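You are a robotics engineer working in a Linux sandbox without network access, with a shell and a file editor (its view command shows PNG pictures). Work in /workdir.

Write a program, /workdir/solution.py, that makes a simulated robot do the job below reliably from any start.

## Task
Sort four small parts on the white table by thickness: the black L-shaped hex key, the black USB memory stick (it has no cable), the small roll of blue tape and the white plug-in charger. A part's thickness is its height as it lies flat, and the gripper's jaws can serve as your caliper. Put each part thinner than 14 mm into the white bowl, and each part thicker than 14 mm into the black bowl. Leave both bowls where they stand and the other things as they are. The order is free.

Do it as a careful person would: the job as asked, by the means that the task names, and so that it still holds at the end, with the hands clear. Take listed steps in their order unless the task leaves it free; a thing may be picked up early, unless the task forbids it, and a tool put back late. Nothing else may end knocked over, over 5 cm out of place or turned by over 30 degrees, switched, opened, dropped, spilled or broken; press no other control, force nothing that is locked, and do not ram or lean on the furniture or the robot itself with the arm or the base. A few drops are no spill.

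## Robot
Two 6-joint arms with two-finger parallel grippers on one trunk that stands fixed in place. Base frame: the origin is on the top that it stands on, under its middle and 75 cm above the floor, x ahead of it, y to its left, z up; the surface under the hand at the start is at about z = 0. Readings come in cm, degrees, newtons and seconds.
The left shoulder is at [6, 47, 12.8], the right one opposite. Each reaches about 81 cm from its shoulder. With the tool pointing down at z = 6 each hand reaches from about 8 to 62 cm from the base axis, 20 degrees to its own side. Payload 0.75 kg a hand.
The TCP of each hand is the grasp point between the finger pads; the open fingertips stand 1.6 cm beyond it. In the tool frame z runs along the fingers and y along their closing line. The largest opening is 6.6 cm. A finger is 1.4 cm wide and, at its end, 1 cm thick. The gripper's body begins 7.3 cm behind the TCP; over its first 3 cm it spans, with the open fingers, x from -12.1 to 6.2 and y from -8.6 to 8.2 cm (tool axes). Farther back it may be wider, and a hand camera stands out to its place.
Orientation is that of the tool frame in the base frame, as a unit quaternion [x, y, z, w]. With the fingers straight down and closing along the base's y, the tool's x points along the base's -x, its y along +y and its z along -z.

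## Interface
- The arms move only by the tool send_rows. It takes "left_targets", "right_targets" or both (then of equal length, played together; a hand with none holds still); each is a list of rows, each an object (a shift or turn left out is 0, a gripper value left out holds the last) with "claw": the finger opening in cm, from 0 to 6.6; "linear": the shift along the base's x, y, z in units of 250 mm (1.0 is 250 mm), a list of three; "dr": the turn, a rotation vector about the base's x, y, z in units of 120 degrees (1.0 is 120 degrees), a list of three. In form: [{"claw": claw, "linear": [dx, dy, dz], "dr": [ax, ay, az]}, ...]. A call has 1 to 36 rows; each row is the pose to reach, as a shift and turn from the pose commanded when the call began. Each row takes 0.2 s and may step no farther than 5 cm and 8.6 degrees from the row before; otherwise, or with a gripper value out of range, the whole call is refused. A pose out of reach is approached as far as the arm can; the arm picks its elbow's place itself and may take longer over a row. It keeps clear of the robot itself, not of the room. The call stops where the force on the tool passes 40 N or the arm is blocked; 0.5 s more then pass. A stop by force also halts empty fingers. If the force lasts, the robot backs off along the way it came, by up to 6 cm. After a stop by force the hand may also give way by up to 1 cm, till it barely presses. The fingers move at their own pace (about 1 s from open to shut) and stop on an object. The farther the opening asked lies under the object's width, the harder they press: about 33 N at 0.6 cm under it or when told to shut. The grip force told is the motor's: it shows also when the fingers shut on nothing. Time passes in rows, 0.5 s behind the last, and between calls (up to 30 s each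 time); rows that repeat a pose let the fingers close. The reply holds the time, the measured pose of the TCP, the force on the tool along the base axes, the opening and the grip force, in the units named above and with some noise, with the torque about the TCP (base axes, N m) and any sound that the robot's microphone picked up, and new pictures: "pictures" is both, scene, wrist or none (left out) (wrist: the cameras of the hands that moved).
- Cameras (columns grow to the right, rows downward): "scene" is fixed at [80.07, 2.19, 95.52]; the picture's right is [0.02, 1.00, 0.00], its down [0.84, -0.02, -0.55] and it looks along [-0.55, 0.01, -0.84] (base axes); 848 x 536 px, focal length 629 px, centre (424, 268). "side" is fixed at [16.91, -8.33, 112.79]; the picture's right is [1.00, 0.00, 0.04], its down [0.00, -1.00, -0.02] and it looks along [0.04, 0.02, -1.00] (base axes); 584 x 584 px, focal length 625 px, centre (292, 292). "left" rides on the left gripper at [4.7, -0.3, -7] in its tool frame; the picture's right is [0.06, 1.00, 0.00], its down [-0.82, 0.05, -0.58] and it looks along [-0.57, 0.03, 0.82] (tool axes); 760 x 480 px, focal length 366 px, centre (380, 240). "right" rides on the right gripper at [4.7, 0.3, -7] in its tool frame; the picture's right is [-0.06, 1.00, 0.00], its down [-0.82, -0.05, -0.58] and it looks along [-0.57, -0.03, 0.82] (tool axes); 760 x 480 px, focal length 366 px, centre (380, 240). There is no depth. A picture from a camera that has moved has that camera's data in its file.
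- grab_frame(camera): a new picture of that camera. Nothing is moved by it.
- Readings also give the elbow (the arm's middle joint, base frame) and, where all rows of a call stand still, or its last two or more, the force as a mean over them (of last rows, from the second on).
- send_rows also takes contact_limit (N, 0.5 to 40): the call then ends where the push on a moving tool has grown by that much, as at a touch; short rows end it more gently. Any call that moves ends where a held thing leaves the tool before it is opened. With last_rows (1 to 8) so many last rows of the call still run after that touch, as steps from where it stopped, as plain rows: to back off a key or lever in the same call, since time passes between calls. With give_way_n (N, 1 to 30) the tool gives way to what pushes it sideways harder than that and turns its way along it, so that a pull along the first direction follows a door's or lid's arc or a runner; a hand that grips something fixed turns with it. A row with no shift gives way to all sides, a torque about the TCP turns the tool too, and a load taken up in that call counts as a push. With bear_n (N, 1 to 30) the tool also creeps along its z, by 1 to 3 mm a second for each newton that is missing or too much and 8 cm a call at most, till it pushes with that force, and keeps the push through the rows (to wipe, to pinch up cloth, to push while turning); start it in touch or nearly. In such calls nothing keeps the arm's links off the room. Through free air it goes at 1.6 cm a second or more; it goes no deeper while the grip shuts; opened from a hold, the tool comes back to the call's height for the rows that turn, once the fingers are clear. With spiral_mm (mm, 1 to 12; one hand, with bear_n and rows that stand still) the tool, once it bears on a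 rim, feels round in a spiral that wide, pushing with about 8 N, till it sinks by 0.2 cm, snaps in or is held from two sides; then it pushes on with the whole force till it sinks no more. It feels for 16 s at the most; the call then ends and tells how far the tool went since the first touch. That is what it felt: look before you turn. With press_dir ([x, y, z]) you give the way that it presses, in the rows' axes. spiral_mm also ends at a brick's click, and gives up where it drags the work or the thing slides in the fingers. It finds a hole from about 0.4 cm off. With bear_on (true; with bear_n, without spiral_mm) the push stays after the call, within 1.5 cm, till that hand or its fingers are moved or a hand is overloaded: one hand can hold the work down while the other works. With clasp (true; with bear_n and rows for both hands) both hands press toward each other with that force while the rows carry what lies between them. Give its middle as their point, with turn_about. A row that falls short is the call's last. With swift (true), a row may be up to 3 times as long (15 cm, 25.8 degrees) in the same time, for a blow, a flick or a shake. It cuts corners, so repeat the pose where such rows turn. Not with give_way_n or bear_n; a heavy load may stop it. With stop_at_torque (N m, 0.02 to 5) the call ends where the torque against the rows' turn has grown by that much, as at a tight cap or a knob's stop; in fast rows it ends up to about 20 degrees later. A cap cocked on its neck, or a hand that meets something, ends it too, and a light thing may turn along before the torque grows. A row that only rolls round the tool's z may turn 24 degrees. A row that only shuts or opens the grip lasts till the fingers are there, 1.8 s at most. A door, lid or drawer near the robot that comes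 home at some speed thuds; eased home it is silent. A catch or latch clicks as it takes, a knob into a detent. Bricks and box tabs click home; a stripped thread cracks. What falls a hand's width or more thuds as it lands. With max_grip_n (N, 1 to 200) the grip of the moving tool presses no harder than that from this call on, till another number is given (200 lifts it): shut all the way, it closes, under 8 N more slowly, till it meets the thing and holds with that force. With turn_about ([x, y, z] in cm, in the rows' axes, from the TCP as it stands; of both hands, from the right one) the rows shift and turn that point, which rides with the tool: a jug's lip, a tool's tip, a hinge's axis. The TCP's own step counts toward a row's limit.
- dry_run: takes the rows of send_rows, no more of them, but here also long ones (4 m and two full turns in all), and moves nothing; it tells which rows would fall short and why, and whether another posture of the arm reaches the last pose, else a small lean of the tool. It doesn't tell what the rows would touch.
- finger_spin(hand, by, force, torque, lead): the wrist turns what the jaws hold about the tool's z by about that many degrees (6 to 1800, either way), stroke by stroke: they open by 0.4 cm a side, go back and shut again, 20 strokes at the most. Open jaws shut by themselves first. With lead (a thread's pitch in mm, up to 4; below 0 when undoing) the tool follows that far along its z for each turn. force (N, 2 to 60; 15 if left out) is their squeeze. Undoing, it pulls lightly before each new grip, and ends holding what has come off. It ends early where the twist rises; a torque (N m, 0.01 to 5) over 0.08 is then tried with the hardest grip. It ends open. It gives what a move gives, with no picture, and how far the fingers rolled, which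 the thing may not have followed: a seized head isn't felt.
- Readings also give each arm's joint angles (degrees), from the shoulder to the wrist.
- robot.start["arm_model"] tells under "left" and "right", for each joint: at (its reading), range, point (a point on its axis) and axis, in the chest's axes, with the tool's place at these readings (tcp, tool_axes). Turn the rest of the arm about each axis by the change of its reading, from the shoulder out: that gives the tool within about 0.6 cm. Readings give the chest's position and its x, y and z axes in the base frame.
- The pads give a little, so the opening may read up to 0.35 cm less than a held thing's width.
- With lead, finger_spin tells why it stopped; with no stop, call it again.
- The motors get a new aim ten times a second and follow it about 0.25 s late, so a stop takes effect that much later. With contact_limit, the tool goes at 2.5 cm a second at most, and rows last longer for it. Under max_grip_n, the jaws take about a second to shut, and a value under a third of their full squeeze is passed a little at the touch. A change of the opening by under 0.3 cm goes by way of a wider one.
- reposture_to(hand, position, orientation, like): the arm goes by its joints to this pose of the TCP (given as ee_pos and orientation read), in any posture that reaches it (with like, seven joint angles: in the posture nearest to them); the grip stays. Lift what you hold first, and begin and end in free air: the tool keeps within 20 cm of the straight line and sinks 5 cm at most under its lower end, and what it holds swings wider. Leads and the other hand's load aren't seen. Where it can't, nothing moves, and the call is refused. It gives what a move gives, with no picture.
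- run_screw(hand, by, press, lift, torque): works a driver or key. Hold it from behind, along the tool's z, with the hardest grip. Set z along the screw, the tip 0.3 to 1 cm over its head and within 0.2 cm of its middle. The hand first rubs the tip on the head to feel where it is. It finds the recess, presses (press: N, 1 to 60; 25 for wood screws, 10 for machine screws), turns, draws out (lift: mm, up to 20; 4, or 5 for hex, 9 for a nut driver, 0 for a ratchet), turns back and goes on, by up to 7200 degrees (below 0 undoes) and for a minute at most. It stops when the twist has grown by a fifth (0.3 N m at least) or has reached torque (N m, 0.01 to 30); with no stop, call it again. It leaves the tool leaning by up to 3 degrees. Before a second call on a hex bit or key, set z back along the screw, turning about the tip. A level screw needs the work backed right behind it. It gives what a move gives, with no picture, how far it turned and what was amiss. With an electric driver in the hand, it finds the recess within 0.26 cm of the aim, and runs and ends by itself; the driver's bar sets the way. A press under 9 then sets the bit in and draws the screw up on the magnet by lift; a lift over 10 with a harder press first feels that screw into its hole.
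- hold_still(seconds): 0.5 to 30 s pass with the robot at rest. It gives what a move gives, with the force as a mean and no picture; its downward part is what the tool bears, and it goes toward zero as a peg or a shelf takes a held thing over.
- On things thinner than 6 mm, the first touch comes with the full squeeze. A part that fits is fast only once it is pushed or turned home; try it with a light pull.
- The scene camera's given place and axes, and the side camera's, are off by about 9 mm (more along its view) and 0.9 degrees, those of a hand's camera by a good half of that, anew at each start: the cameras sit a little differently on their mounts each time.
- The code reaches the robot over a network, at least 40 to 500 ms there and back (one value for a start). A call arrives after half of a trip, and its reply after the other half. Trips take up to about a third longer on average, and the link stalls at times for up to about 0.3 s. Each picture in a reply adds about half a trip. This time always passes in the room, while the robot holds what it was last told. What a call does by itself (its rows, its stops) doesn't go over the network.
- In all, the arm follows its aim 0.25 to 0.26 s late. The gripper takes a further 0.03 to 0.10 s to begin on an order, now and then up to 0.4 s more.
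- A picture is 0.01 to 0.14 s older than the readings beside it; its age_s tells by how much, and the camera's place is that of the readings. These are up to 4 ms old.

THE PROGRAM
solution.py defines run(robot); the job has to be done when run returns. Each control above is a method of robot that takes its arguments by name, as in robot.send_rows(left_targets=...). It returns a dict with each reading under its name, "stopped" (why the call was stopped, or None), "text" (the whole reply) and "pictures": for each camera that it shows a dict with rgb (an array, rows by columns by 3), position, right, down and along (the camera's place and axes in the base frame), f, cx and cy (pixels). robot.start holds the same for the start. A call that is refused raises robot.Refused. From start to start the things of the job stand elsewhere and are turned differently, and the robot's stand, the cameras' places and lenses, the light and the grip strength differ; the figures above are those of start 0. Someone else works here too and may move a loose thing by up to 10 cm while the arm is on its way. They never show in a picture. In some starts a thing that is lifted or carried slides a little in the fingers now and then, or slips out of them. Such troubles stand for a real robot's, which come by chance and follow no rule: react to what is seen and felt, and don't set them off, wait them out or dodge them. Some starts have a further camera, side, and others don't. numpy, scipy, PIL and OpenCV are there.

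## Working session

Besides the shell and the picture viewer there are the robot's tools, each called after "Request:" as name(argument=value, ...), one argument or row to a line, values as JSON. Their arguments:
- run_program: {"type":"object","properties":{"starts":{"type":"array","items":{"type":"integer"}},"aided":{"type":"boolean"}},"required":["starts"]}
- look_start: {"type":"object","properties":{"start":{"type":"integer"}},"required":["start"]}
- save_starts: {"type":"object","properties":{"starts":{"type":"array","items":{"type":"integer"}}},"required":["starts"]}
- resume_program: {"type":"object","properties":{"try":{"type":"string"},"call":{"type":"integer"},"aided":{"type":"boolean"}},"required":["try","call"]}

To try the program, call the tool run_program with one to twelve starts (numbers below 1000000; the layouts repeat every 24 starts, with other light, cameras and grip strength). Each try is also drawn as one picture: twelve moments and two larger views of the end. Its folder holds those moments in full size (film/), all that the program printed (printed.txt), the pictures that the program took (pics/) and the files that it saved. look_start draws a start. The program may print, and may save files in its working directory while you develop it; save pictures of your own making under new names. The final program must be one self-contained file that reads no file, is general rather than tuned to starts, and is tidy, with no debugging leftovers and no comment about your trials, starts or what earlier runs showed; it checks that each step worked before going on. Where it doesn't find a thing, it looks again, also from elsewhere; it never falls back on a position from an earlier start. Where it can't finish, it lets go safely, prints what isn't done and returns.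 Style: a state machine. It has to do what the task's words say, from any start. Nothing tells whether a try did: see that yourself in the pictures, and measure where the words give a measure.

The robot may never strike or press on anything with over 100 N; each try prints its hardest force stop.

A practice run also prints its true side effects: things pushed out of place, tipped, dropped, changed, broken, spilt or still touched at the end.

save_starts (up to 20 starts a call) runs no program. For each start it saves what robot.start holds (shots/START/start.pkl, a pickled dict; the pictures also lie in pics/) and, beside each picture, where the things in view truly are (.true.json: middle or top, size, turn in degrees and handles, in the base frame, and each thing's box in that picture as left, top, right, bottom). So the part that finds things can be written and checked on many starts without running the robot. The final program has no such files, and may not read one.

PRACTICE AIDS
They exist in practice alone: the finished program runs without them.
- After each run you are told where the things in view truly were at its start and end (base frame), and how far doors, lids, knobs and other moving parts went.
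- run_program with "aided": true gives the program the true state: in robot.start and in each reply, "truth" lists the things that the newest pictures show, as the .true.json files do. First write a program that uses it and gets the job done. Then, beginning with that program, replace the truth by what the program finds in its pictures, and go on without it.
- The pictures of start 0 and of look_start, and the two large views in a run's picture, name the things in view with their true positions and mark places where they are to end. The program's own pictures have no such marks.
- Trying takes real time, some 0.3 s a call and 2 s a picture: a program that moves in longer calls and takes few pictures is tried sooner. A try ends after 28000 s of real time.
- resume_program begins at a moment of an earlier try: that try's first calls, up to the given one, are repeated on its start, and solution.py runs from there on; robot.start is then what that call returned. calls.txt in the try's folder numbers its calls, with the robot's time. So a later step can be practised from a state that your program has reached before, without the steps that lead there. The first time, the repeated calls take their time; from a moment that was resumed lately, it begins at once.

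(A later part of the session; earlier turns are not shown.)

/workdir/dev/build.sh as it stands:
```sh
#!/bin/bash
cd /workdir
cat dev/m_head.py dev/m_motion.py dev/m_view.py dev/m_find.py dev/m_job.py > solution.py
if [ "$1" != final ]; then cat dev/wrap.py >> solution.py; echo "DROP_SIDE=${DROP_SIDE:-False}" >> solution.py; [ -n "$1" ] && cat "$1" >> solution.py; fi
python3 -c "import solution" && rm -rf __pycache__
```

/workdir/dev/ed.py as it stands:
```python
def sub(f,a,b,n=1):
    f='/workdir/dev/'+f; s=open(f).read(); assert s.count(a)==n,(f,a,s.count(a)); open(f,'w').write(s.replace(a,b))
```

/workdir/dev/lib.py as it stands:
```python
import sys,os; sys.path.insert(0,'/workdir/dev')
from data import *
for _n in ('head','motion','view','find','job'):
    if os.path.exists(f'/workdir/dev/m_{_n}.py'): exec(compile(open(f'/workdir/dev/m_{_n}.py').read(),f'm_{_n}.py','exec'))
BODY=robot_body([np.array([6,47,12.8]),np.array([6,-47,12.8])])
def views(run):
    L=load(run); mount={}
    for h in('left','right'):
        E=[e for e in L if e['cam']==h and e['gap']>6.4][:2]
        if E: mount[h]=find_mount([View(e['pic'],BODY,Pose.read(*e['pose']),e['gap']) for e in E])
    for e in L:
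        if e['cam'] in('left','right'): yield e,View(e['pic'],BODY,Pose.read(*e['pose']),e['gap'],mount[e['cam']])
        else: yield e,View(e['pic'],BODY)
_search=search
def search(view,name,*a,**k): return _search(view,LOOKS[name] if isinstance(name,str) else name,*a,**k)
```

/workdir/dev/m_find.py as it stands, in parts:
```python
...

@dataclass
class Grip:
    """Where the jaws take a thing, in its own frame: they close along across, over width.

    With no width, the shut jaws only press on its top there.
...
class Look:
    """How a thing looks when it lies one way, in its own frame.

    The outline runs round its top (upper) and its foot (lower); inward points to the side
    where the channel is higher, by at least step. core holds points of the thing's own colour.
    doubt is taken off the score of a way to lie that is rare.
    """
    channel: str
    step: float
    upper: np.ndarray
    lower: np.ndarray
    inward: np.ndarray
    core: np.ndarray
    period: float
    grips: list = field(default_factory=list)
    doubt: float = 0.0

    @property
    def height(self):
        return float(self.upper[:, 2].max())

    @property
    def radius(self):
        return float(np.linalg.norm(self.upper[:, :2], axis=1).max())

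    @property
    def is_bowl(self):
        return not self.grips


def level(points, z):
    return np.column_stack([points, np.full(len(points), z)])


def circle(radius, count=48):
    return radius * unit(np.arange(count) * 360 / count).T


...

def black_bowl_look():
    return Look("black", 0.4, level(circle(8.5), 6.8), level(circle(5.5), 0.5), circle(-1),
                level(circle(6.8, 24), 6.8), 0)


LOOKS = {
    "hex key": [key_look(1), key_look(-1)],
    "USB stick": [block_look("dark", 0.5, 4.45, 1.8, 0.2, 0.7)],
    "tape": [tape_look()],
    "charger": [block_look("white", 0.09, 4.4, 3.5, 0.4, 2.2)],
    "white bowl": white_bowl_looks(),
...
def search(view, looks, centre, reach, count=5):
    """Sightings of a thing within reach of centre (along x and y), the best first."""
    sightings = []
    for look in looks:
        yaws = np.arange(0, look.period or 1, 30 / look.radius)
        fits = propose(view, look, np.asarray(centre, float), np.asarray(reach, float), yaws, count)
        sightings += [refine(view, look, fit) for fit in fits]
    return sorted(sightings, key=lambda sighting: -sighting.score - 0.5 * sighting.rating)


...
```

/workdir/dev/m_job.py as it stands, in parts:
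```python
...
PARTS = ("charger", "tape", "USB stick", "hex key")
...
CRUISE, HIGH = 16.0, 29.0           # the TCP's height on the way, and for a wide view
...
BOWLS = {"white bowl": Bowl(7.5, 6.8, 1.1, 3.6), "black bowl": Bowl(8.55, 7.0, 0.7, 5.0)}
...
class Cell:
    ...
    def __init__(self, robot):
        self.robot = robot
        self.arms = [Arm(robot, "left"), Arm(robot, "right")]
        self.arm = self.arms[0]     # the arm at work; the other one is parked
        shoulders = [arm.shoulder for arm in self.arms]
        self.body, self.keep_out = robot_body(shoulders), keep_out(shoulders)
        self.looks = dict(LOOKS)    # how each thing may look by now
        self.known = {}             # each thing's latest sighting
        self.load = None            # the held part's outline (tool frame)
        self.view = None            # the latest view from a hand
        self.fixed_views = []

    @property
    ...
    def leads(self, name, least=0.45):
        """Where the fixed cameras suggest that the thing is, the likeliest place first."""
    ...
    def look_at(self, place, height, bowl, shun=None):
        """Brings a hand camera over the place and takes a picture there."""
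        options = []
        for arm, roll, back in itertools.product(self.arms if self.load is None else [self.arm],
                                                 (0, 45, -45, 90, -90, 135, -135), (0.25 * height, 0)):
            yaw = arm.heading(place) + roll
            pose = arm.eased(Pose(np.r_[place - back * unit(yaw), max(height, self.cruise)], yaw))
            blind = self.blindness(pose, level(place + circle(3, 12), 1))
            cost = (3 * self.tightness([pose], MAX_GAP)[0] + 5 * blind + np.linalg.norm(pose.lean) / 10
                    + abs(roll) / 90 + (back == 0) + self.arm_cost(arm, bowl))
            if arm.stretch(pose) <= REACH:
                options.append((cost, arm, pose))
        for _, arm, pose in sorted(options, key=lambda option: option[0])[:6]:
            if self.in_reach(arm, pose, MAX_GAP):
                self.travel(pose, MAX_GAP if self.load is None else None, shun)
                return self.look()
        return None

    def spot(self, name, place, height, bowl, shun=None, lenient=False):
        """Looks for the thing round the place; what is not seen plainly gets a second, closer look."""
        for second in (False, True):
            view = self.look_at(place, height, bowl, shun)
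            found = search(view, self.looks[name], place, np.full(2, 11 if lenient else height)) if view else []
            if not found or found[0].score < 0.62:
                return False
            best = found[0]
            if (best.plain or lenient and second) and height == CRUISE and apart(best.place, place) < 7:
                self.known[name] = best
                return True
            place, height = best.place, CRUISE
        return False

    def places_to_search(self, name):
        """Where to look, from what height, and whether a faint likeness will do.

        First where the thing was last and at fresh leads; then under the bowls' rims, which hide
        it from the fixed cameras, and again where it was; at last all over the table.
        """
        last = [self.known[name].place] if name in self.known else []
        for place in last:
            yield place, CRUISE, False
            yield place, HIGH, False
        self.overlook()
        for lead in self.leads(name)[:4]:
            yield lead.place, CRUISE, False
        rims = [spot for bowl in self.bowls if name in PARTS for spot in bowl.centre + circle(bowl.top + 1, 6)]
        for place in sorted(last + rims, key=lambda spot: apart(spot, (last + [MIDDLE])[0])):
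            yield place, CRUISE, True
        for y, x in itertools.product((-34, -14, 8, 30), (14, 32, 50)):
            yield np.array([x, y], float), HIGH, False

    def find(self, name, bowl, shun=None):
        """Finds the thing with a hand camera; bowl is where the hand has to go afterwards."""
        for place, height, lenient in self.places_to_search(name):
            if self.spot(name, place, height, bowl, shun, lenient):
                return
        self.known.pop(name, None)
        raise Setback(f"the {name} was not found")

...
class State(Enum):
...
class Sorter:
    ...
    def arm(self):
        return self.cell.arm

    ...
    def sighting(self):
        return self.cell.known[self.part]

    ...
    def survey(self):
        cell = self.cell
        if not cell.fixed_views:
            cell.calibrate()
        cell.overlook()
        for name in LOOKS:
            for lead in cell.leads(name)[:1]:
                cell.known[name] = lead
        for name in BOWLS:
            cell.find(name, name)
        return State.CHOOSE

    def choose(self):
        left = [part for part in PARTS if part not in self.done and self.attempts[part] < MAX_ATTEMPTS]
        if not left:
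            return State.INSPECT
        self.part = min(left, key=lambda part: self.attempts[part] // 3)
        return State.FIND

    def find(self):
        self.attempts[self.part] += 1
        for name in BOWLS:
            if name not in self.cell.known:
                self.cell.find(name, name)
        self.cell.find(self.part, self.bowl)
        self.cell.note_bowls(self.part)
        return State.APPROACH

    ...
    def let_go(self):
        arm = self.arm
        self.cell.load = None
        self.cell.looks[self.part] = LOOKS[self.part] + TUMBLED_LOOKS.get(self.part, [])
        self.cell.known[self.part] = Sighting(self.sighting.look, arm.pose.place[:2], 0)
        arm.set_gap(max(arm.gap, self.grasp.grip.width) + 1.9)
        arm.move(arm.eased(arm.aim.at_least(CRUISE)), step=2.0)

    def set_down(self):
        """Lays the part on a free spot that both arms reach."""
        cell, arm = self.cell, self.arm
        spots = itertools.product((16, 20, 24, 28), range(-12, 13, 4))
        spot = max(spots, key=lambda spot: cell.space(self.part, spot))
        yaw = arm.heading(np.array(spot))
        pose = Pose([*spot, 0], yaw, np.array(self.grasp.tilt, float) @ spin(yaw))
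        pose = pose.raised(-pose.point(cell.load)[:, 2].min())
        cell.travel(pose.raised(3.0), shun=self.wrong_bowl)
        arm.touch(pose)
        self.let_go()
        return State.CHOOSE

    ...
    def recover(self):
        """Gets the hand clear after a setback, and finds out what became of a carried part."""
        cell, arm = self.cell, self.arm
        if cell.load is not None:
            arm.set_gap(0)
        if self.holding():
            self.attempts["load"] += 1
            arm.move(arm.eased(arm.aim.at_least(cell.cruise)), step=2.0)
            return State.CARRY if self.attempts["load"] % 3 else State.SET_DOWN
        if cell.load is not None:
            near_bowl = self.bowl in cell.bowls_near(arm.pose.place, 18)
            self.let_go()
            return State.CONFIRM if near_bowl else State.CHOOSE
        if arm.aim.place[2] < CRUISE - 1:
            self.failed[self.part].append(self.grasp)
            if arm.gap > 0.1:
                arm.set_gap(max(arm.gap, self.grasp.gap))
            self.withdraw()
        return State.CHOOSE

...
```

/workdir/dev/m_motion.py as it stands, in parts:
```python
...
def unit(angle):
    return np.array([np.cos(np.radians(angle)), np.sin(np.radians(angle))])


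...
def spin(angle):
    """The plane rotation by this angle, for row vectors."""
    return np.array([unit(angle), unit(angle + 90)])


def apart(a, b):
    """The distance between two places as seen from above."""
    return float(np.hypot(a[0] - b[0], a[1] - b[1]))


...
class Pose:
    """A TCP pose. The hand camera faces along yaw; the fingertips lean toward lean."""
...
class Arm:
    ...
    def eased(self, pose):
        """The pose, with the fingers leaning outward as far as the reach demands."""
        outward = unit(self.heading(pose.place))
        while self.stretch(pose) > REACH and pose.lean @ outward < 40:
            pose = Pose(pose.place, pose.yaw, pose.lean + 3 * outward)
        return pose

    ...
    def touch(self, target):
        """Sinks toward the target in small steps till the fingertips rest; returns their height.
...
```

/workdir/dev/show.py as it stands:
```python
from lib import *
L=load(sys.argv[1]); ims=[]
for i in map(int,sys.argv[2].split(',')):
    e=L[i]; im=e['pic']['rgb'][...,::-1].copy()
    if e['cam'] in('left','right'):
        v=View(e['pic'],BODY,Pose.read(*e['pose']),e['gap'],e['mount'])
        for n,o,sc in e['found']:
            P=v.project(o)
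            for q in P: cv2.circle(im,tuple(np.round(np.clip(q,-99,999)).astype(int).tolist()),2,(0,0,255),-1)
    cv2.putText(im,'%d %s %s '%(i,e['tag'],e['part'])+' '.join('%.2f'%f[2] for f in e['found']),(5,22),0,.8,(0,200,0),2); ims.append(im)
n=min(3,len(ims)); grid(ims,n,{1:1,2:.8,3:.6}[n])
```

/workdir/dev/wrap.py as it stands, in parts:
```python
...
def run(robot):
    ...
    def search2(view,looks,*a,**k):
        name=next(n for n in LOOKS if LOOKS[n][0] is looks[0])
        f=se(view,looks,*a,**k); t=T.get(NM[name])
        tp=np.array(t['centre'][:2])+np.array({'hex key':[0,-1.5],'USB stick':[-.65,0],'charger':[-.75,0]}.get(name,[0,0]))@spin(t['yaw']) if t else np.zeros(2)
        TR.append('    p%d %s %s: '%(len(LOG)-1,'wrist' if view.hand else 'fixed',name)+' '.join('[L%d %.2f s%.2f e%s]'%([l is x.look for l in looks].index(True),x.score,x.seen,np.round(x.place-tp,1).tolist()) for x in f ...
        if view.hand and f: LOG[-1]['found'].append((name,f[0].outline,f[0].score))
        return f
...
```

```bash
cd /workdir/dev; cp old_find4.py m_find.py; python3 - <<'E'
from ed import sub
sub('m_find.py','''def black_bowl_look():''','''def sharp_rim_look():
    """Any sharp arc of the white bowl's size; a plate has such arcs too."""
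    rim = level(np.r_[circle(7.75), circle(7.05)], 6.7)
    return Look("edge", 0.008, rim, rim, np.r_[circle(-1), circle(1)], level(circle(6, 24), 6.7), 0)


def black_bowl_look():''')
sub('m_find.py','''

@dataclass
class Sighting:''','''FAINT_LOOKS = {"white bowl": [sharp_rim_look()]}     # these count only where the thing is known to stand


@dataclass
class Sighting:''')
sub('m_find.py','''    @property
    def plain(self):''','''    @property
    def merit(self):
        return self.score + 0.5 * self.rating

    @property
    def plain(self):''')
sub('m_find.py','key=lambda sighting: -sighting.score - 0.5 * sighting.rating)','key=lambda sighting: -sighting.merit)')
sub('m_job.py','''        self.view = None            # the latest view from a hand
''','''        self.view = None            # the latest view from a hand
        self.misses = 0             # the looks in a row that have not settled where a thing is
''')
sub('m_job.py','''        """Brings a hand camera over the place and takes a picture there."""
        options = []
''','''        """Brings a hand camera over the place and takes a picture; a loaded hand steps aside after a miss."""
        aside = 0 if self.load is None else (0, 6, -6)[self.misses % 3]
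        options = []
''')
sub('m_job.py','''            pose = arm.eased(Pose(np.r_[place - back * unit(yaw), max(height, self.cruise)], yaw))
''','''            pose = arm.eased(Pose(np.r_[place + [-back, aside] @ spin(yaw), max(height, self.cruise)], yaw))
''')
sub('m_job.py','''            view = self.look_at(place, height, bowl, shun)
            found = search(view, self.looks[name], place, np.full(2, 11 if lenient else height)) if view else []
            if not found or found[0].score < 0.62:
                return False
            best = found[0]
            if (best.plain or lenient and second) and height == CRUISE and apart(best.place, place) < 7:
                self.known[name] = best
                return True
''','''            view = self.look_at(place, height, bowl, shun)
            self.misses += 1
            if view is None:
                return False
            found = search(view, self.looks[name], place, np.full(2, 11 if lenient else height))
            if self.load is not None:
                found += search(view, FAINT_LOOKS.get(name, []), self.known[name].place, (3, 3))
            best = max(found, key=lambda sighting: sighting.merit - 0.01 * apart(sighting.place, place), default=None)
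            if best is None or best.score < 0.62:
                return False
            centred = height == CRUISE and apart(best.place, place) < (7 if self.load is None else 3.5)
            if centred and (best.plain or lenient and second):
                self.known[name], self.misses = best, 0
                return True
''')
sub('m_job.py','''            yield lead.place, CRUISE, False
        rims =''','''            yield lead.place, CRUISE, False
        if self.load is not None:
            return
        rims =''')
sub('m_job.py','''        First where the thing was last and at fresh leads; then under the bowls' rims, which hide
        it from the fixed cameras, and again where it was; at last all over the table.
''','''        First where the thing was last and at fresh leads. An empty hand then goes on under the bowls'
        rims, which hide it from the fixed cameras, again where it was, and at last all over the table.
''')
sub('m_job.py','''        self.known.pop(name, None)
''','''        if name in PARTS:
            self.known.pop(name, None)
''')
sub('m_job.py','''        for name in LOOKS:
            for lead in cell.leads(name)[:1]:
''','''        for name in LOOKS.keys() - cell.known.keys():
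            for lead in cell.leads(name)[:1]:
''')
sub('m_job.py','''        self.part = min(left, key=lambda part: self.attempts[part] // 3)
''','''        self.part, self.grasp = min(left, key=lambda part: self.attempts[part] // 3), None
''')
sub('m_job.py','''        for name in BOWLS:
            if name not in self.cell.known:
                self.cell.find(name, name)
        self.cell.find(self.part''','''        self.cell.find(self.part''')
sub('m_job.py','''        """Lays the part on a free spot that both arms reach."""''','''        """Lays the part on a free spot that both arms reach; the empty hand can then place the bowls anew."""''')
sub('m_job.py','''        arm.touch(pose)
        self.let_go()
        return State.CHOOSE''','''        arm.touch(pose)
        self.let_go()
        return State.SURVEY''')
sub('m_job.py','''        if arm.aim.place[2] < CRUISE - 1:
            self.failed''','''        if self.grasp and arm.aim.place[2] < CRUISE - 1:
            self.failed''')
sub('wrap.py',"name=next(n for n in LOOKS if LOOKS[n][0] is looks[0])","name=next((n for n in LOOKS if looks and LOOKS[n][0] is looks[0]),'white bowl')\n        if not looks: return []")
E
./build.sh; cd ..; grep -v '^      #' runs/030_start128/trace.txt | sed -n '/^CONFIRM USB/,/^FIND hex/p' | head -90
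```

```text
CONFIRM USB stick #199 t239
    p30 wrist white bowl: [L1 0.94 s0.65 e[-0.7, 0.7]] [L1 0.89 s0.79 e[0.2, 0.9]]
    p30 inbowl dark 0.0
CHOOSE USB stick #203 t244
FIND USB stick #203 t244
    p31 wrist USB stick: [L0 0.92 s0.78 e[0.4, 1.0]] [L1 0.75 s0.70 e[-0.3, 0.3]]
    p32 wrist USB stick: [L0 0.84 s1.00 e[0.5, 0.6]] [L1 0.55 s1.00 e[0.2, 1.0]]
    p32 wrist white bowl: [L1 0.63 s0.65 e[-1.5, 0.6]] [L1 0.47 s0.62 e[-9.2, -0.1]]
    p32 wrist black bowl: [L0 0.98 s0.42 e[0.6, 0.6]] [L0 0.77 s0.40 e[-0.8, 0.3]]
APPROACH USB stick #209 t251
    p33 track dark: [0.85 s1.00 d[-0.8, -0.8]]
    p33 wrist USB stick: [L0 0.85 s1.00 e[-0.3, -0.2]] [L0 0.52 s0.83 e[1.4, -0.9]]
    p34 track dark: [0.58 s1.00 d[0.1, -0.0]]
    p34 wrist USB stick: [L0 0.56 s1.00 e[-0.2, -0.3]] [L1 0.30 s1.00 e[-1.3, -0.3]]
  SETBACK the USB stick is no longer in sight
RECOVER USB stick #214 t259
CHOOSE USB stick #216 t263
FIND USB stick #216 t263
    p35 wrist USB stick: [L0 0.90 s1.00 e[0.5, 0.7]] [L0 0.66 s1.00 e[1.3, 0.5]]
    p35 wrist white bowl: [L1 0.61 s0.69 e[-1.6, 0.6]] [L0 0.52 s0.71 e[-0.6, 0.6]]
    p35 wrist black bowl: [L0 0.98 s0.40 e[0.7, 0.6]] [L0 0.69 s0.33 e[-2.1, 0.1]]
APPROACH USB stick #219 t266
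    p36 track dark: [0.70 s1.00 d[-0.8, -0.7]]
    p36 wrist USB stick: [L0 0.84 s1.00 e[-0.4, -0.1]] [L1 0.42 s1.00 e[-0.3, 0.4]]
    p36 wrist white bowl: [L1 0.66 s0.29 e[-7.3, 0.5]] [L1 0.66 s0.27 e[-6.9, 0.6]]
    p36 wrist black bowl: 
    p37 track dark: [0.58 s1.00 d[-1.0, 0.9]]
    p37 wrist USB stick: [L0 0.57 s1.00 e[-1.3, 0.8]] [L0 0.31 s0.92 e[0.0, 0.1]]
  SETBACK the USB stick is no longer in sight
RECOVER USB stick #226 t278
CHOOSE USB stick #228 t281
FIND hex key #228 t281
```

```bash
cd /workdir; OMP_NUM_THREADS=1 python3 dev/show.py 030_start128 32,34,37
```

```text
(no output)
```

View /workdir/dev/m0.jpg

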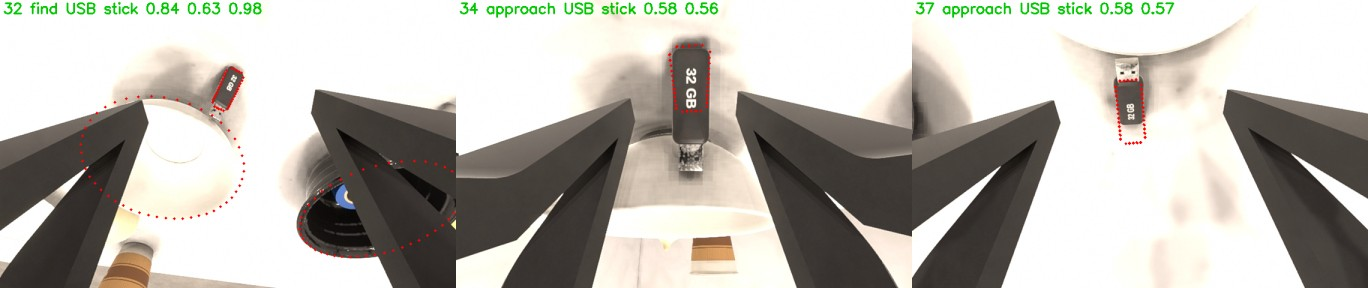

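Request:
run_program(
  starts=[120,128,129,130,131,132,133,134,135,136,137,138],
  aided=true,
)

```text
start 120: the program ran to its end; ended at 258 s after 223 calls; force stops 0; side effects: none; picture: runs/031_start120/film.png
truly, at the start (base frame, cm): usb stick middle [12.7, -24.9, 0.5], turned -52.0 degrees; cereal bowl middle [32.3, -24.8, 3.4], turned -9.0 degrees; usb charger middle [22.4, -5.9, 1.2], turned -150.0 degrees; takeout bowl middle [46.2, -4.1, 3.5], turned 100.0 degrees; insulating tape middle [5.9, -12.7, 1.0], turned -40.0 degrees; hex key middle [17.6, -36.8, 0.3], turned -45.0 degrees; potato middle [29.9, 45.9, 2.6], turned 70.0 degrees; raisin bagel middle [41.0, 34.3, 1.9]; marker pen middle [25.7, -48.0, 0.9], turned 0.0 degrees; onion middle [46.7, -30.0, 3.9], turned 10.0 degrees; wide usb plug middle [24.6, 58.8, 0.3], turned -140.0 degrees; dinner plate middle [53.7, -50.0, 1.3], turned 0.0 degrees; chilli middle [40.9, 22.8, 0.9], turned 0.0 degrees; long usb cable middle [53.8, 67.0, 0.2]; paper cup middle [60.7, -28.0, 5.6], turned 0.0 degrees; cross screwdriver middle [31.0, 76.0, 1.5], turned 8.0 degrees
truly, at the end (base frame, cm): usb stick middle [31.8, -24.7, 1.3], turned -137.0 degrees; cereal bowl middle [32.3, -24.8, 3.4], turned -9.0 degrees; usb charger middle [45.4, -5.0, 1.6], turned -131.0 degrees; takeout bowl middle [46.2, -4.1, 3.5], turned 100.0 degrees; insulating tape middle [46.5, -4.4, 3.8], turned -62.0 degrees; hex key middle [32.6, -23.7, 2.7], turned -46.0 degrees; potato middle [29.9, 45.9, 2.6], turned 70.0 degrees; marker pen middle [25.7, -48.0, 0.9], turned 0.0 degrees; wide usb plug middle [24.6, 58.8, 0.3], turned -140.0 degrees; raisin bagel middle [41.0, 34.3, 1.9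]; onion middle [46.7, -30.0, 3.9], turned 10.0 degrees; dinner plate middle [53.7, -50.0, 1.3], turned 0.0 degrees; chilli middle [40.9, 22.8, 0.9], turned 0.0 degrees; cross screwdriver middle [31.0, 76.0, 1.5], turned 8.0 degrees; long usb cable middle [53.8, 67.0, 0.2]; paper cup middle [60.7, -28.0, 5.6], turned 0.0 degrees
charger: 23 mm thick, for the black bowl
tape: 19 mm thick, for the black bowl
USB stick: 9 mm thick, for the white bowl
hex key: 4 mm thick, for the white bowl
all four parts are sorted
cpu 32 pics 33

start 128: the program ran to its end; ended at 395 s after 313 calls; force stops 0; side effects: none; picture: runs/031_start128/film.png
truly, at the start (base frame, cm): usb stick middle [12.3, -14.6, 0.5], turned -167.0 degrees; cereal bowl middle [37.8, -15.2, 3.4], turned -178.0 degrees; usb charger middle [21.2, 6.3, 1.2], turned -76.0 degrees; takeout bowl middle [38.8, 8.6, 3.5], turned 2.0 degrees; insulating tape middle [12.2, -6.3, 1.0], turned -10.0 degrees; hex key middle [25.8, -35.1, 0.3], turned 169.0 degrees; banana middle [44.5, 24.2, 1.6]; marker pen middle [32.0, -41.5, 0.9], turned 0.0 degrees; onion middle [53.0, -23.5, 3.9], turned 10.0 degrees; chilli middle [40.9, 32.8, 0.9], turned 0.0 degrees
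truly, at the end (base frame, cm): usb stick middle [38.2, -15.8, 1.7], turned -149.0 degrees; cereal bowl middle [37.8, -15.1, 3.4], turned -179.0 degrees; usb charger middle [40.2, 8.4, 1.6], turned -49.0 degrees; takeout bowl middle [38.8, 8.6, 3.5], turned 2.0 degrees; insulating tape middle [39.7, 9.5, 3.8], turned -5.0 degrees; hex key middle [38.9, -15.0, 2.7], turned -132.0 degrees; marker pen middle [32.0, -41.5, 0.9], turned 0.0 degrees; raisin bagel middle [41.0, 44.3, 1.9]; chilli middle [40.9, 32.8, 0.9], turned 0.0 degrees; banana middle [44.5, 24.2, 1.6]; dinner plate middle [60.0, -43.5, 1.3], turned 0.0 degrees; onion middle [53.0, -23.5, 3.9], turned 10.0 degrees
charger: 23 mm thick, for the black bowl
tape: 19 mm thick, for the black bowl
USB stick: 8 mm thick, for the white bowl
hex key: 5 mm thick, for the white bowl
all four parts are sorted
cpu 51 pics 61

start 129: the program ran to its end; ended at 324 s after 221 calls; force stops 0; side effects: none; picture: runs/031_start129/film.png
truly, at the start (base frame, cm): usb stick middle [18.1, -25.0, 0.5], turned -77.0 degrees; cereal bowl middle [38.1, -17.1, 3.4], turned 85.0 degrees; usb charger middle [19.8, 4.8, 1.2], turned -162.0 degrees; takeout bowl middle [39.2, 8.4, 3.5], turned -72.0 degrees; insulating tape middle [17.0, -2.4, 1.0], turned 177.0 degrees; hex key middle [26.9, -33.9, 0.3], turned -153.0 degrees; marker pen middle [32.0, -42.5, 0.9], turned 0.0 degrees; onion middle [53.0, -24.5, 3.9], turned 10.0 degrees; dinner plate middle [60.0, -44.5, 1.3], turned 0.0 degrees; paper cup middle [67.0, -22.5, 5.6], turned 0.0 degrees; banana middle [44.5, 24.2, 1.6]; chilli middle [40.9, 32.8, 0.9], turned 0.0 degrees
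truly, at the end (base frame, cm): usb stick middle [37.7, -17.4, 1.3], turned -134.0 degrees; cereal bowl middle [38.1, -17.1, 3.4], turned 85.0 degrees; usb charger middle [40.2, 8.4, 1.6], turned -54.0 degrees; takeout bowl middle [39.2, 8.4, 3.5], turned -72.0 degrees; insulating tape middle [39.6, 9.6, 3.8], turned -166.0 degrees; hex key middle [37.7, -17.0, 3.6], turned -121.0 degrees; marker pen middle [32.0, -42.5, 0.9], turned 0.0 degrees; raisin bagel middle [41.0, 44.3, 1.9]; chilli middle [40.9, 32.8, 0.9], turned 0.0 degrees; banana middle [44.5, 24.2, 1.6]; dinner plate middle [60.0, -44.5, 1.3], turned 0.0 degrees; onion middle [53.0, -24.5, 3.9], turned 10.0 degrees
charger: 24 mm thick, for the black bowl
tape: 19 mm thick, for the black bowl
USB stick: 8 mm thick, for the white bowl
hex key: 5 mm thick, for the white bowl
all four parts are sorted
cpu 30 pics 32

start 130: the program ran to its end; ended at 287 s after 222 calls; force stops 0; side effects: none; picture: runs/031_start130/film.png
truly, at the start (base frame, cm): usb stick middle [6.5, -17.2, 0.5], turned 46.0 degrees; cereal bowl middle [26.3, -28.5, 3.4], turned 87.0 degrees; usb charger middle [8.4, 6.7, 1.2], turned 103.0 degrees; takeout bowl middle [44.6, 2.4, 3.5], turned 22.0 degrees; insulating tape middle [14.1, -5.8, 1.0], turned -98.0 degrees; hex key middle [6.0, -29.2, 0.3], turned 141.0 degrees; potato middle [29.9, 50.9, 2.6], turned 70.0 degrees; raisin bagel middle [41.0, 39.3, 1.9]; marker pen middle [28.6, -43.0, 0.9], turned 0.0 degrees; wide usb plug middle [24.6, 63.8, 0.3], turned -140.0 degrees; chilli middle [40.9, 27.8, 0.9], turned 0.0 degrees; onion middle [49.6, -25.0, 3.9], turned 10.0 degrees; dinner plate middle [56.6, -45.0, 1.3], turned 0.0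 degrees; banana middle [44.5, 19.2, 1.6]
truly, at the end (base frame, cm): usb stick middle [26.9, -28.7, 1.3], turned 42.0 degrees; cereal bowl middle [26.3, -28.5, 3.4], turned 87.0 degrees; usb charger middle [43.8, 2.6, 1.6], turned 130.0 degrees; takeout bowl middle [44.6, 2.4, 3.5], turned 22.0 degrees; insulating tape middle [44.2, 2.2, 3.8], turned -77.0 degrees; hex key middle [27.5, -29.6, 3.0], turned 53.0 degrees; potato middle [29.9, 50.9, 2.6], turned 70.0 degrees; marker pen middle [28.6, -43.0, 0.9], turned 0.0 degrees; raisin bagel middle [41.0, 39.3, 1.9]; wide usb plug middle [24.6, 63.8, 0.3], turned -140.0 degrees; chilli middle [40.9, 27.8, 0.9], turned 0.0 degrees; dinner plate middle [56.6, -45.0, 1.3], turned 0.0 degrees; onion middle [49.6, -25.0, 3.9], turned 10.0 degrees; banana middle [44.5, 19.2, 1.6]; cross screwdriver middle [31.0, 81.0, 1.5], turned 8.0 degrees; long usb cable middle [53.8, 72.0, 0.2]
charger: 23 mm thick, for the black bowl
tape: 18 mm thick, for the black bowl
USB stick: 9 mm thick, for the white bowl
hex key: 5 mm thick, for the white bowl
all four parts are sorted
cpu 36 pics 34

start 131: the program ran to its end; ended at 284 s after 213 calls; force stops 0; side effects: none; picture: runs/031_start131/film.png
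truly, at the start (base frame, cm): usb stick middle [12.4, -9.3, 0.5], turned -11.0 degrees; cereal bowl middle [40.8, -14.0, 3.4], turned 0.0 degrees; usb charger middle [22.7, 16.7, 1.2], turned 133.0 degrees; takeout bowl middle [53.9, 10.5, 3.5], turned 178.0 degrees; insulating tape middle [14.0, 0.2, 1.0], turned -4.0 degrees; hex key middle [16.6, -18.2, 0.3], turned -1.0 degrees; banana middle [44.5, 24.2, 1.6]; chilli middle [40.9, 32.8, 0.9], turned 0.0 degrees; marker pen middle [34.8, -38.0, 0.9], turned 0.0 degrees; onion middle [55.8, -20.0, 3.9], turned 10.0 degrees; raisin bagel middle [41.0, 44.3, 1.9]; paper cup middle [69.8, -18.0, 5.6], turned 0.0 degrees
truly, at the end (base frame, cm): usb stick middle [41.2, -14.1, 1.3], turned 39.0 degrees; cereal bowl middle [40.8, -14.0, 3.4], turned 0.0 degrees; usb charger middle [52.7, 10.9, 1.6], turned 144.0 degrees; takeout bowl middle [53.9, 10.5, 3.5], turned 178.0 degrees; insulating tape middle [53.8, 10.2, 3.8], turned 31.0 degrees; hex key middle [40.3, -14.3, 2.8], turned 37.0 degrees; potato middle [29.9, 55.9, 2.6], turned 70.0 degrees; raisin bagel middle [41.0, 44.3, 1.9]; marker pen middle [34.8, -38.0, 0.9], turned 0.0 degrees; chilli middle [40.9, 32.8, 0.9], turned 0.0 degrees; wide usb plug middle [24.6, 68.8, 0.3], turned -140.0 degrees; banana middle [44.5, 24.2, 1.6]; dinner plate middle [62.8, -40.0, 1.3], turned 0.0 degrees; onion middle [55.8, -20.0, 3.9], turned 10.0 degrees
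truly, parts that move: clamp jaw slides from -27 (shut) to 30 (open) mm: -0.8 at the start, -0.8 to -0.8 on the way, -0.8 at the end
charger: 24 mm thick, for the black bowl
tape: 19 mm thick, for the black bowl
USB stick: 9 mm thick, for the white bowl
hex key: 5 mm thick, for the white bowl
all four parts are sorted
cpu 22 pics 31

start 132: the program ran to its end; ended at 257 s after 213 calls; force stops 0; side effects: none; picture: runs/031_start132/film.png
truly, at the start (base frame, cm): usb stick middle [22.2, -12.9, 0.5], turned -62.0 degrees; cereal bowl middle [44.0, -15.2, 3.4], turned -3.0 degrees; usb charger middle [22.6, 10.5, 1.2], turned 15.0 degrees; takeout bowl middle [47.3, 10.2, 3.5], turned -165.0 degrees; insulating tape middle [27.0, -0.2, 1.0], turned -1.0 degrees; hex key middle [35.4, -29.5, 0.3], turned 111.0 degrees; marker pen middle [37.8, -38.0, 0.9], turned 0.0 degrees; banana middle [44.5, 24.2, 1.6]; onion middle [58.8, -20.0, 3.9], turned 10.0 degrees; chilli middle [40.9, 32.8, 0.9], turned 0.0 degrees
truly, at the end (base frame, cm): usb stick middle [43.5, -15.3, 1.3], turned -140.0 degrees; cereal bowl middle [44.0, -15.2, 3.4], turned -3.0 degrees; usb charger middle [48.0, 9.0, 1.6], turned -40.0 degrees; takeout bowl middle [47.3, 10.2, 3.5], turned -165.0 degrees; insulating tape middle [47.3, 9.6, 3.8], turned 21.0 degrees; hex key middle [43.4, -15.2, 2.6], turned 45.0 degrees; potato middle [29.9, 55.9, 2.6], turned 70.0 degrees; raisin bagel middle [41.0, 44.3, 1.9]; marker pen middle [37.8, -38.0, 0.9], turned 0.0 degrees; chilli middle [40.9, 32.8, 0.9], turned 0.0 degrees; wide usb plug middle [24.6, 68.8, 0.3], turned -140.0 degrees; banana middle [44.5, 24.2, 1.6]
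truly, parts that move: clamp jaw slides from -27 (shut) to 30 (open) mm: -0.8 at the start, -0.8 to -0.8 on the way, -0.8 at the end; clamp release lever turns from 0 (shut) to 20 (open) degrees: -0 at the start, -0 to -0 on the way, -0 at the end
charger: 24 mm thick, for the black bowl
tape: 19 mm thick, for the black bowl
USB stick: 9 mm thick, for the white bowl
hex key: 5 mm thick, for the white bowl
all four parts are sorted
cpu 25 pics 32

start 133: the program ran to its end; ended at 258 s after 218 calls; force stops 0; side effects: none; picture: runs/031_start133/film.png
truly, at the start (base frame, cm): usb stick middle [18.4, -19.4, 0.5], turned -44.0 degrees; cereal bowl middle [35.5, -19.9, 3.4], turned 108.0 degrees; usb charger middle [23.1, 4.2, 1.2], turned 113.0 degrees; takeout bowl middle [40.0, 9.5, 3.5], turned 14.0 degrees; insulating tape middle [15.7, -5.4, 1.0], turned 84.0 degrees; hex key middle [12.9, -30.2, 0.3], turned 72.0 degrees; raisin bagel middle [41.0, 44.3, 1.9]; marker pen middle [32.0, -41.8, 0.9], turned 0.0 degrees; potato middle [29.9, 55.9, 2.6], turned 70.0 degrees; chilli middle [40.9, 32.8, 0.9], turned 0.0 degrees; banana middle [44.5, 24.2, 1.6]; onion middle [53.0, -23.8, 3.9], turned 10.0 degrees; wide usb plug middle [24.6, 68.8, 0.3], turned -140.0 degrees; dinner plate middle [60.0, -43.8, 1.3], turned 0.0 degrees; long usb cable middle [53.8, 77.0, 0.2]
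truly, at the end (base frame, cm): usb stick middle [34.4, -19.4, 1.3], turned -121.0 degrees; cereal bowl middle [35.5, -19.9, 3.4], turned 108.0 degrees; usb charger middle [39.2, 9.7, 1.6], turned 133.0 degrees; takeout bowl middle [40.0, 9.5, 3.5], turned 14.0 degrees; insulating tape middle [40.4, 9.5, 3.8], turned 110.0 degrees; hex key middle [35.8, -21.5, 3.1], turned 38.0 degrees; potato middle [29.9, 55.9, 2.6], turned 70.0 degrees; marker pen middle [32.0, -41.8, 0.9], turned 0.0 degrees; raisin bagel middle [41.0, 44.3, 1.9]; chilli middle [40.9, 32.8, 0.9], turned 0.0 degrees; wide usb plug middle [24.6, 68.8, 0.3], turned -140.0 degrees; banana middle [44.5, 24.2, 1.6]; dinner plate middle [60.0, -43.8, 1.3], turned 0.0 degrees; onion middle [53.0, -23.8, 3.9], turned 10.0 degrees
charger: 24 mm thick, for the black bowl
tape: 19 mm thick, for the black bowl
USB stick: 9 mm thick, for the white bowl
hex key: 5 mm thick, for the white bowl
all four parts are sorted
cpu 31 pics 33

start 134: the program ran to its end; ended at 294 s after 222 calls; force stops 0; side effects: none; picture: runs/031_start134/film.png
truly, at the start (base frame, cm): usb stick middle [20.6, -22.1, 0.5], turned 57.0 degrees; cereal bowl middle [33.2, -24.0, 3.4], turned 0.0 degrees; usb charger middle [11.9, 5.5, 1.2], turned -138.0 degrees; takeout bowl middle [40.9, -2.1, 3.5], turned -29.0 degrees; insulating tape middle [9.1, -7.5, 1.0], turned 11.0 degrees; hex key middle [13.6, -35.7, 0.3], turned 11.0 degrees; potato middle [29.9, 45.9, 2.6], turned 70.0 degrees; marker pen middle [27.2, -48.0, 0.9], turned 0.0 degrees; raisin bagel middle [41.0, 34.3, 1.9]; onion middle [48.2, -30.0, 3.9], turned 10.0 degrees; wide usb plug middle [24.6, 58.8, 0.3], turned -140.0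 degrees; dinner plate middle [55.2, -50.0, 1.3], turned 0.0 degrees; chilli middle [40.9, 22.8, 0.9], turned 0.0 degrees; long usb cable middle [53.8, 67.0, 0.2]; paper cup middle [62.2, -28.0, 5.6], turned 0.0 degrees; cross screwdriver middle [31.0, 76.0, 1.5], turned 8.0 degrees
truly, at the end (base frame, cm): usb stick middle [33.7, -24.0, 1.3], turned 36.0 degrees; cereal bowl middle [33.2, -24.0, 3.4], turned 0.0 degrees; usb charger middle [41.9, -2.5, 1.6], turned -134.0 degrees; takeout bowl middle [40.9, -2.1, 3.5], turned -29.0 degrees; insulating tape middle [41.7, -1.6, 3.8], turned -48.0 degrees; hex key middle [31.7, -23.5, 2.8], turned -123.0 degrees; potato middle [29.9, 45.9, 2.6], turned 70.0 degrees; marker pen middle [27.2, -48.0, 0.9], turned 0.0 degrees; wide usb plug middle [24.6, 58.8, 0.3], turned -140.0 degrees; raisin bagel middle [41.0, 34.3, 1.9]; onion middle [48.2, -30.0, 3.9], turned 10.0 degrees; dinner plate middle [55.2, -50.0, 1.3], turned 0.0 degrees; chilli middle [40.9, 22.8, 0.9], turned 0.0 degrees; cross screwdriver middle [31.0, 76.0, 1.5], turned 8.0 degrees; long usb cable middle [53.8, 67.0, 0.2]; paper cup middle [62.2, -28.0, 5.6], turned 0.0 degrees
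charger: 24 mm thick, for the black bowl
tape: 18 mm thick, for the black bowl
USB stick: 9 mm thick, for the white bowl
hex key: 5 mm thick, for the white bowl
all four parts are sorted
cpu 30 pics 32

start 135: the program ran to its end; ended at 280 s after 220 calls; force stops 0; side effects: none; picture: runs/031_start135/film.png
truly, at the start (base frame, cm): usb stick middle [9.3, -11.8, 0.5], turned 120.0 degrees; cereal bowl middle [32.6, -14.0, 3.4], turned 0.0 degrees; usb charger middle [8.9, 20.0, 1.2], turned -94.0 degrees; takeout bowl middle [32.4, 8.4, 3.5], turned 45.0 degrees; insulating tape middle [10.7, 0.9, 1.0], turned -14.0 degrees; hex key middle [19.7, -17.7, 0.3], turned -121.0 degrees; onion middle [47.6, -20.0, 3.9], turned 10.0 degrees; banana middle [44.5, 24.2, 1.6]; chilli middle [40.9, 32.8, 0.9], turned 0.0 degrees; marker pen middle [26.6, -38.0, 0.9], turned 0.0 degrees; paper cup middle [61.6, -18.0, 5.6], turned 0.0 degrees; dinner plate middle [54.6, -40.0, 1.3], turned 0.0 degrees; raisin bagel middle [41.0, 44.3, 1.9]
truly, at the end (base frame, cm): usb stick middle [31.9, -13.7, 1.3], turned -128.0 degrees; cereal bowl middle [32.6, -14.0, 3.4], turned 0.0 degrees; usb charger middle [32.2, 7.8, 1.6], turned -59.0 degrees; takeout bowl middle [32.4, 8.4, 3.5], turned 45.0 degrees; insulating tape middle [32.5, 8.8, 3.8], turned -44.0 degrees; hex key middle [34.3, -15.0, 3.0], turned -110.0 degrees; potato middle [29.9, 55.9, 2.6], turned 70.0 degrees; marker pen middle [26.6, -38.0, 0.9], turned 0.0 degrees; raisin bagel middle [41.0, 44.3, 1.9]; chilli middle [40.9, 32.8, 0.9], turned 0.0 degrees; wide usb plug middle [24.6, 68.8, 0.3], turned -140.0 degrees; dinner plate middle [54.6, -40.0, 1.3], turned 0.0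 degrees; banana middle [44.5, 24.2, 1.6]; onion middle [47.6, -20.0, 3.9], turned 10.0 degrees
charger: 24 mm thick, for the black bowl
tape: 19 mm thick, for the black bowl
USB stick: 8 mm thick, for the white bowl
hex key: 4 mm thick, for the white bowl
all four parts are sorted
cpu 28 pics 31

start 136: the program ran to its end; ended at 258 s after 216 calls; force stops 0; side effects: none; picture: runs/031_start136/film.png
truly, at the start (base frame, cm): usb stick middle [18.1, -6.6, 0.5], turned 66.0 degrees; cereal bowl middle [42.6, -15.8, 3.4], turned 5.0 degrees; usb charger middle [15.2, 16.8, 1.2], turned -165.0 degrees; takeout bowl middle [52.8, 8.2, 3.5], turned -25.0 degrees; insulating tape middle [27.1, -4.1, 1.0], turned -29.0 degrees; hex key middle [15.7, -15.6, 0.3], turned 47.0 degrees; marker pen middle [36.0, -38.0, 0.9], turned 0.0 degrees; onion middle [57.0, -20.0, 3.9], turned 10.0 degrees; banana middle [44.5, 24.2, 1.6]; chilli middle [40.9, 32.8, 0.9], turned 0.0 degrees; paper cup middle [71.0, -18.0, 5.6], turned 0.0 degrees
truly, at the end (base frame, cm): usb stick middle [42.0, -15.5, 1.3], turned 49.0 degrees; cereal bowl middle [42.6, -15.8, 3.4], turned 5.0 degrees; usb charger middle [52.5, 8.8, 1.6], turned 138.0 degrees; takeout bowl middle [52.8, 8.2, 3.5], turned -25.0 degrees; insulating tape middle [52.7, 9.3, 3.8], turned -43.0 degrees; hex key middle [41.9, -15.1, 2.7], turned 45.0 degrees; potato middle [29.9, 55.9, 2.6], turned 70.0 degrees; raisin bagel middle [41.0, 44.3, 1.9]; marker pen middle [36.0, -38.0, 0.9], turned 0.0 degrees; chilli middle [40.9, 32.8, 0.9], turned 0.0 degrees; wide usb plug middle [24.6, 68.8, 0.3], turned -140.0 degrees; banana middle [44.5, 24.2, 1.6]; dinner plate middle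 [64.0, -40.0, 1.3], turned 0.0 degrees
truly, parts that move: clamp jaw slides from -27 (shut) to 30 (open) mm: -0.8 at the start, -0.8 to -0.8 on the way, -0.8 at the end; clamp release lever turns from 0 (shut) to 20 (open) degrees: -0 at the start, -0 to -0 on the way, -0 at the end
charger: 23 mm thick, for the black bowl
tape: 18 mm thick, for the black bowl
USB stick: 8 mm thick, for the white bowl
hex key: 5 mm thick, for the white bowl
all four parts are sorted
cpu 28 pics 31

start 137: the program ran to its end; ended at 271 s after 214 calls; force stops 0; side effects: none; picture: runs/031_start137/film.png
truly, at the start (base frame, cm): usb stick middle [10.0, -9.2, 0.5], turned -39.0 degrees; cereal bowl middle [36.2, -16.4, 3.4], turned -88.0 degrees; usb charger middle [13.5, 22.1, 1.2], turned 180.0 degrees; takeout bowl middle [40.9, 8.2, 3.5], turned -120.0 degrees; insulating tape middle [10.1, 4.5, 1.0], turned -175.0 degrees; hex key middle [20.5, -18.5, 0.3], turned 11.0 degrees; onion middle [49.9, -20.0, 3.9], turned 10.0 degrees; banana middle [44.5, 24.2, 1.6]; marker pen middle [28.9, -38.0, 0.9], turned 0.0 degrees; chilli middle [40.9, 32.8, 0.9], turned 0.0 degrees; paper cup middle [63.9, -18.0, 5.6], turned 0.0 degrees; dinner plate middle [56.9, -40.0, 1.3], turned 0.0 degrees; raisin bagel middle [41.0, 44.3, 1.9]
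truly, at the end (base frame, cm): usb stick middle [36.7, -16.3, 1.3], turned 46.0 degrees; cereal bowl middle [36.2, -16.4, 3.4], turned -88.0 degrees; usb charger middle [40.7, 8.3, 1.6], turned 132.0 degrees; takeout bowl middle [40.9, 8.2, 3.5], turned -120.0 degrees; insulating tape middle [41.7, 8.1, 3.8], turned 145.0 degrees; hex key middle [35.7, -16.7, 2.6], turned 46.0 degrees; potato middle [29.9, 55.9, 2.6], turned 70.0 degrees; marker pen middle [28.9, -38.0, 0.9], turned 0.0 degrees; raisin bagel middle [41.0, 44.3, 1.9]; chilli middle [40.9, 32.8, 0.9], turned 0.0 degrees; wide usb plug middle [24.6, 68.8, 0.3], turned -140.0 degrees; banana middle [44.5, 24.2, 1.6]; dinner plate middle [56.9, -40.0, 1.3], turned 0.0 degrees; onion middle [49.9, -20.0, 3.9], turned 10.0 degrees
charger: 25 mm thick, for the black bowl
tape: 19 mm thick, for the black bowl
USB stick: 9 mm thick, for the white bowl
hex key: 5 mm thick, for the white bowl
all four parts are sorted
cpu 29 pics 31

start 138: the program ran to its end; ended at 308 s after 212 calls; force stops 0; side effects: none; picture: runs/031_start138/film.png
truly, at the start (base frame, cm): usb stick middle [15.7, -13.4, 0.5], turned -168.0 degrees; cereal bowl middle [28.7, -19.0, 3.4], turned 0.0 degrees; usb charger middle [9.6, 6.4, 1.2], turned -76.0 degrees; takeout bowl middle [42.1, 4.0, 3.5], turned -173.0 degrees; insulating tape middle [20.9, -4.2, 1.0], turned -162.0 degrees; hex key middle [15.4, -35.6, 0.3], turned 58.0 degrees; raisin bagel middle [36.0, 39.3, 1.9]; onion middle [43.7, -25.0, 3.9], turned 10.0 degrees; potato middle [24.9, 50.9, 2.6], turned 70.0 degrees; marker pen middle [22.7, -43.0, 0.9], turned 0.0 degrees; chilli middle [35.9, 27.8, 0.9], turned 0.0 degrees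; paper cup middle [57.7, -23.0, 5.6], turned 0.0 degrees; dinner plate middle [50.7, -45.0, 1.3], turned 0.0 degrees; banana middle [39.5, 19.2, 1.6]; long usb cable middle [48.8, 72.0, 0.2]; slim usb plug middle [68.6, 65.0, 0.3], turned -98.0 degrees
truly, at the end (base frame, cm): usb stick middle [28.3, -19.3, 1.3], turned -128.0 degrees; cereal bowl middle [28.7, -19.0, 3.4], turned 0.0 degrees; usb charger middle [42.5, 3.6, 1.6], turned -45.0 degrees; takeout bowl middle [42.1, 4.0, 3.5], turned -173.0 degrees; insulating tape middle [41.5, 4.7, 3.8], turned -142.0 degrees; hex key middle [29.9, -19.3, 2.8], turned 63.0 degrees; potato middle [24.9, 50.9, 2.6], turned 70.0 degrees; raisin bagel middle [36.0, 39.3, 1.9]; marker pen middle [22.7, -43.0, 0.9], turned 0.0 degrees; dinner plate middle [50.7, -45.0, 1.3], turned 0.0 degrees; chilli middle [35.9, 27.8, 0.9], turned 0.0 degrees; onion middle [43.7, -25.0, 3.9], turned 10.0 degrees; banana middle [39.5, 19.2, 1.6]; paper cup middle [57.7, -23.0, 5.6], turned 0.0 degrees
charger: 23 mm thick, for the black bowl
tape: 18 mm thick, for the black bowl
USB stick: 8 mm thick, for the white bowl
hex key: 5 mm thick, for the white bowl
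all four parts are sorted
cpu 29 pics 31
```

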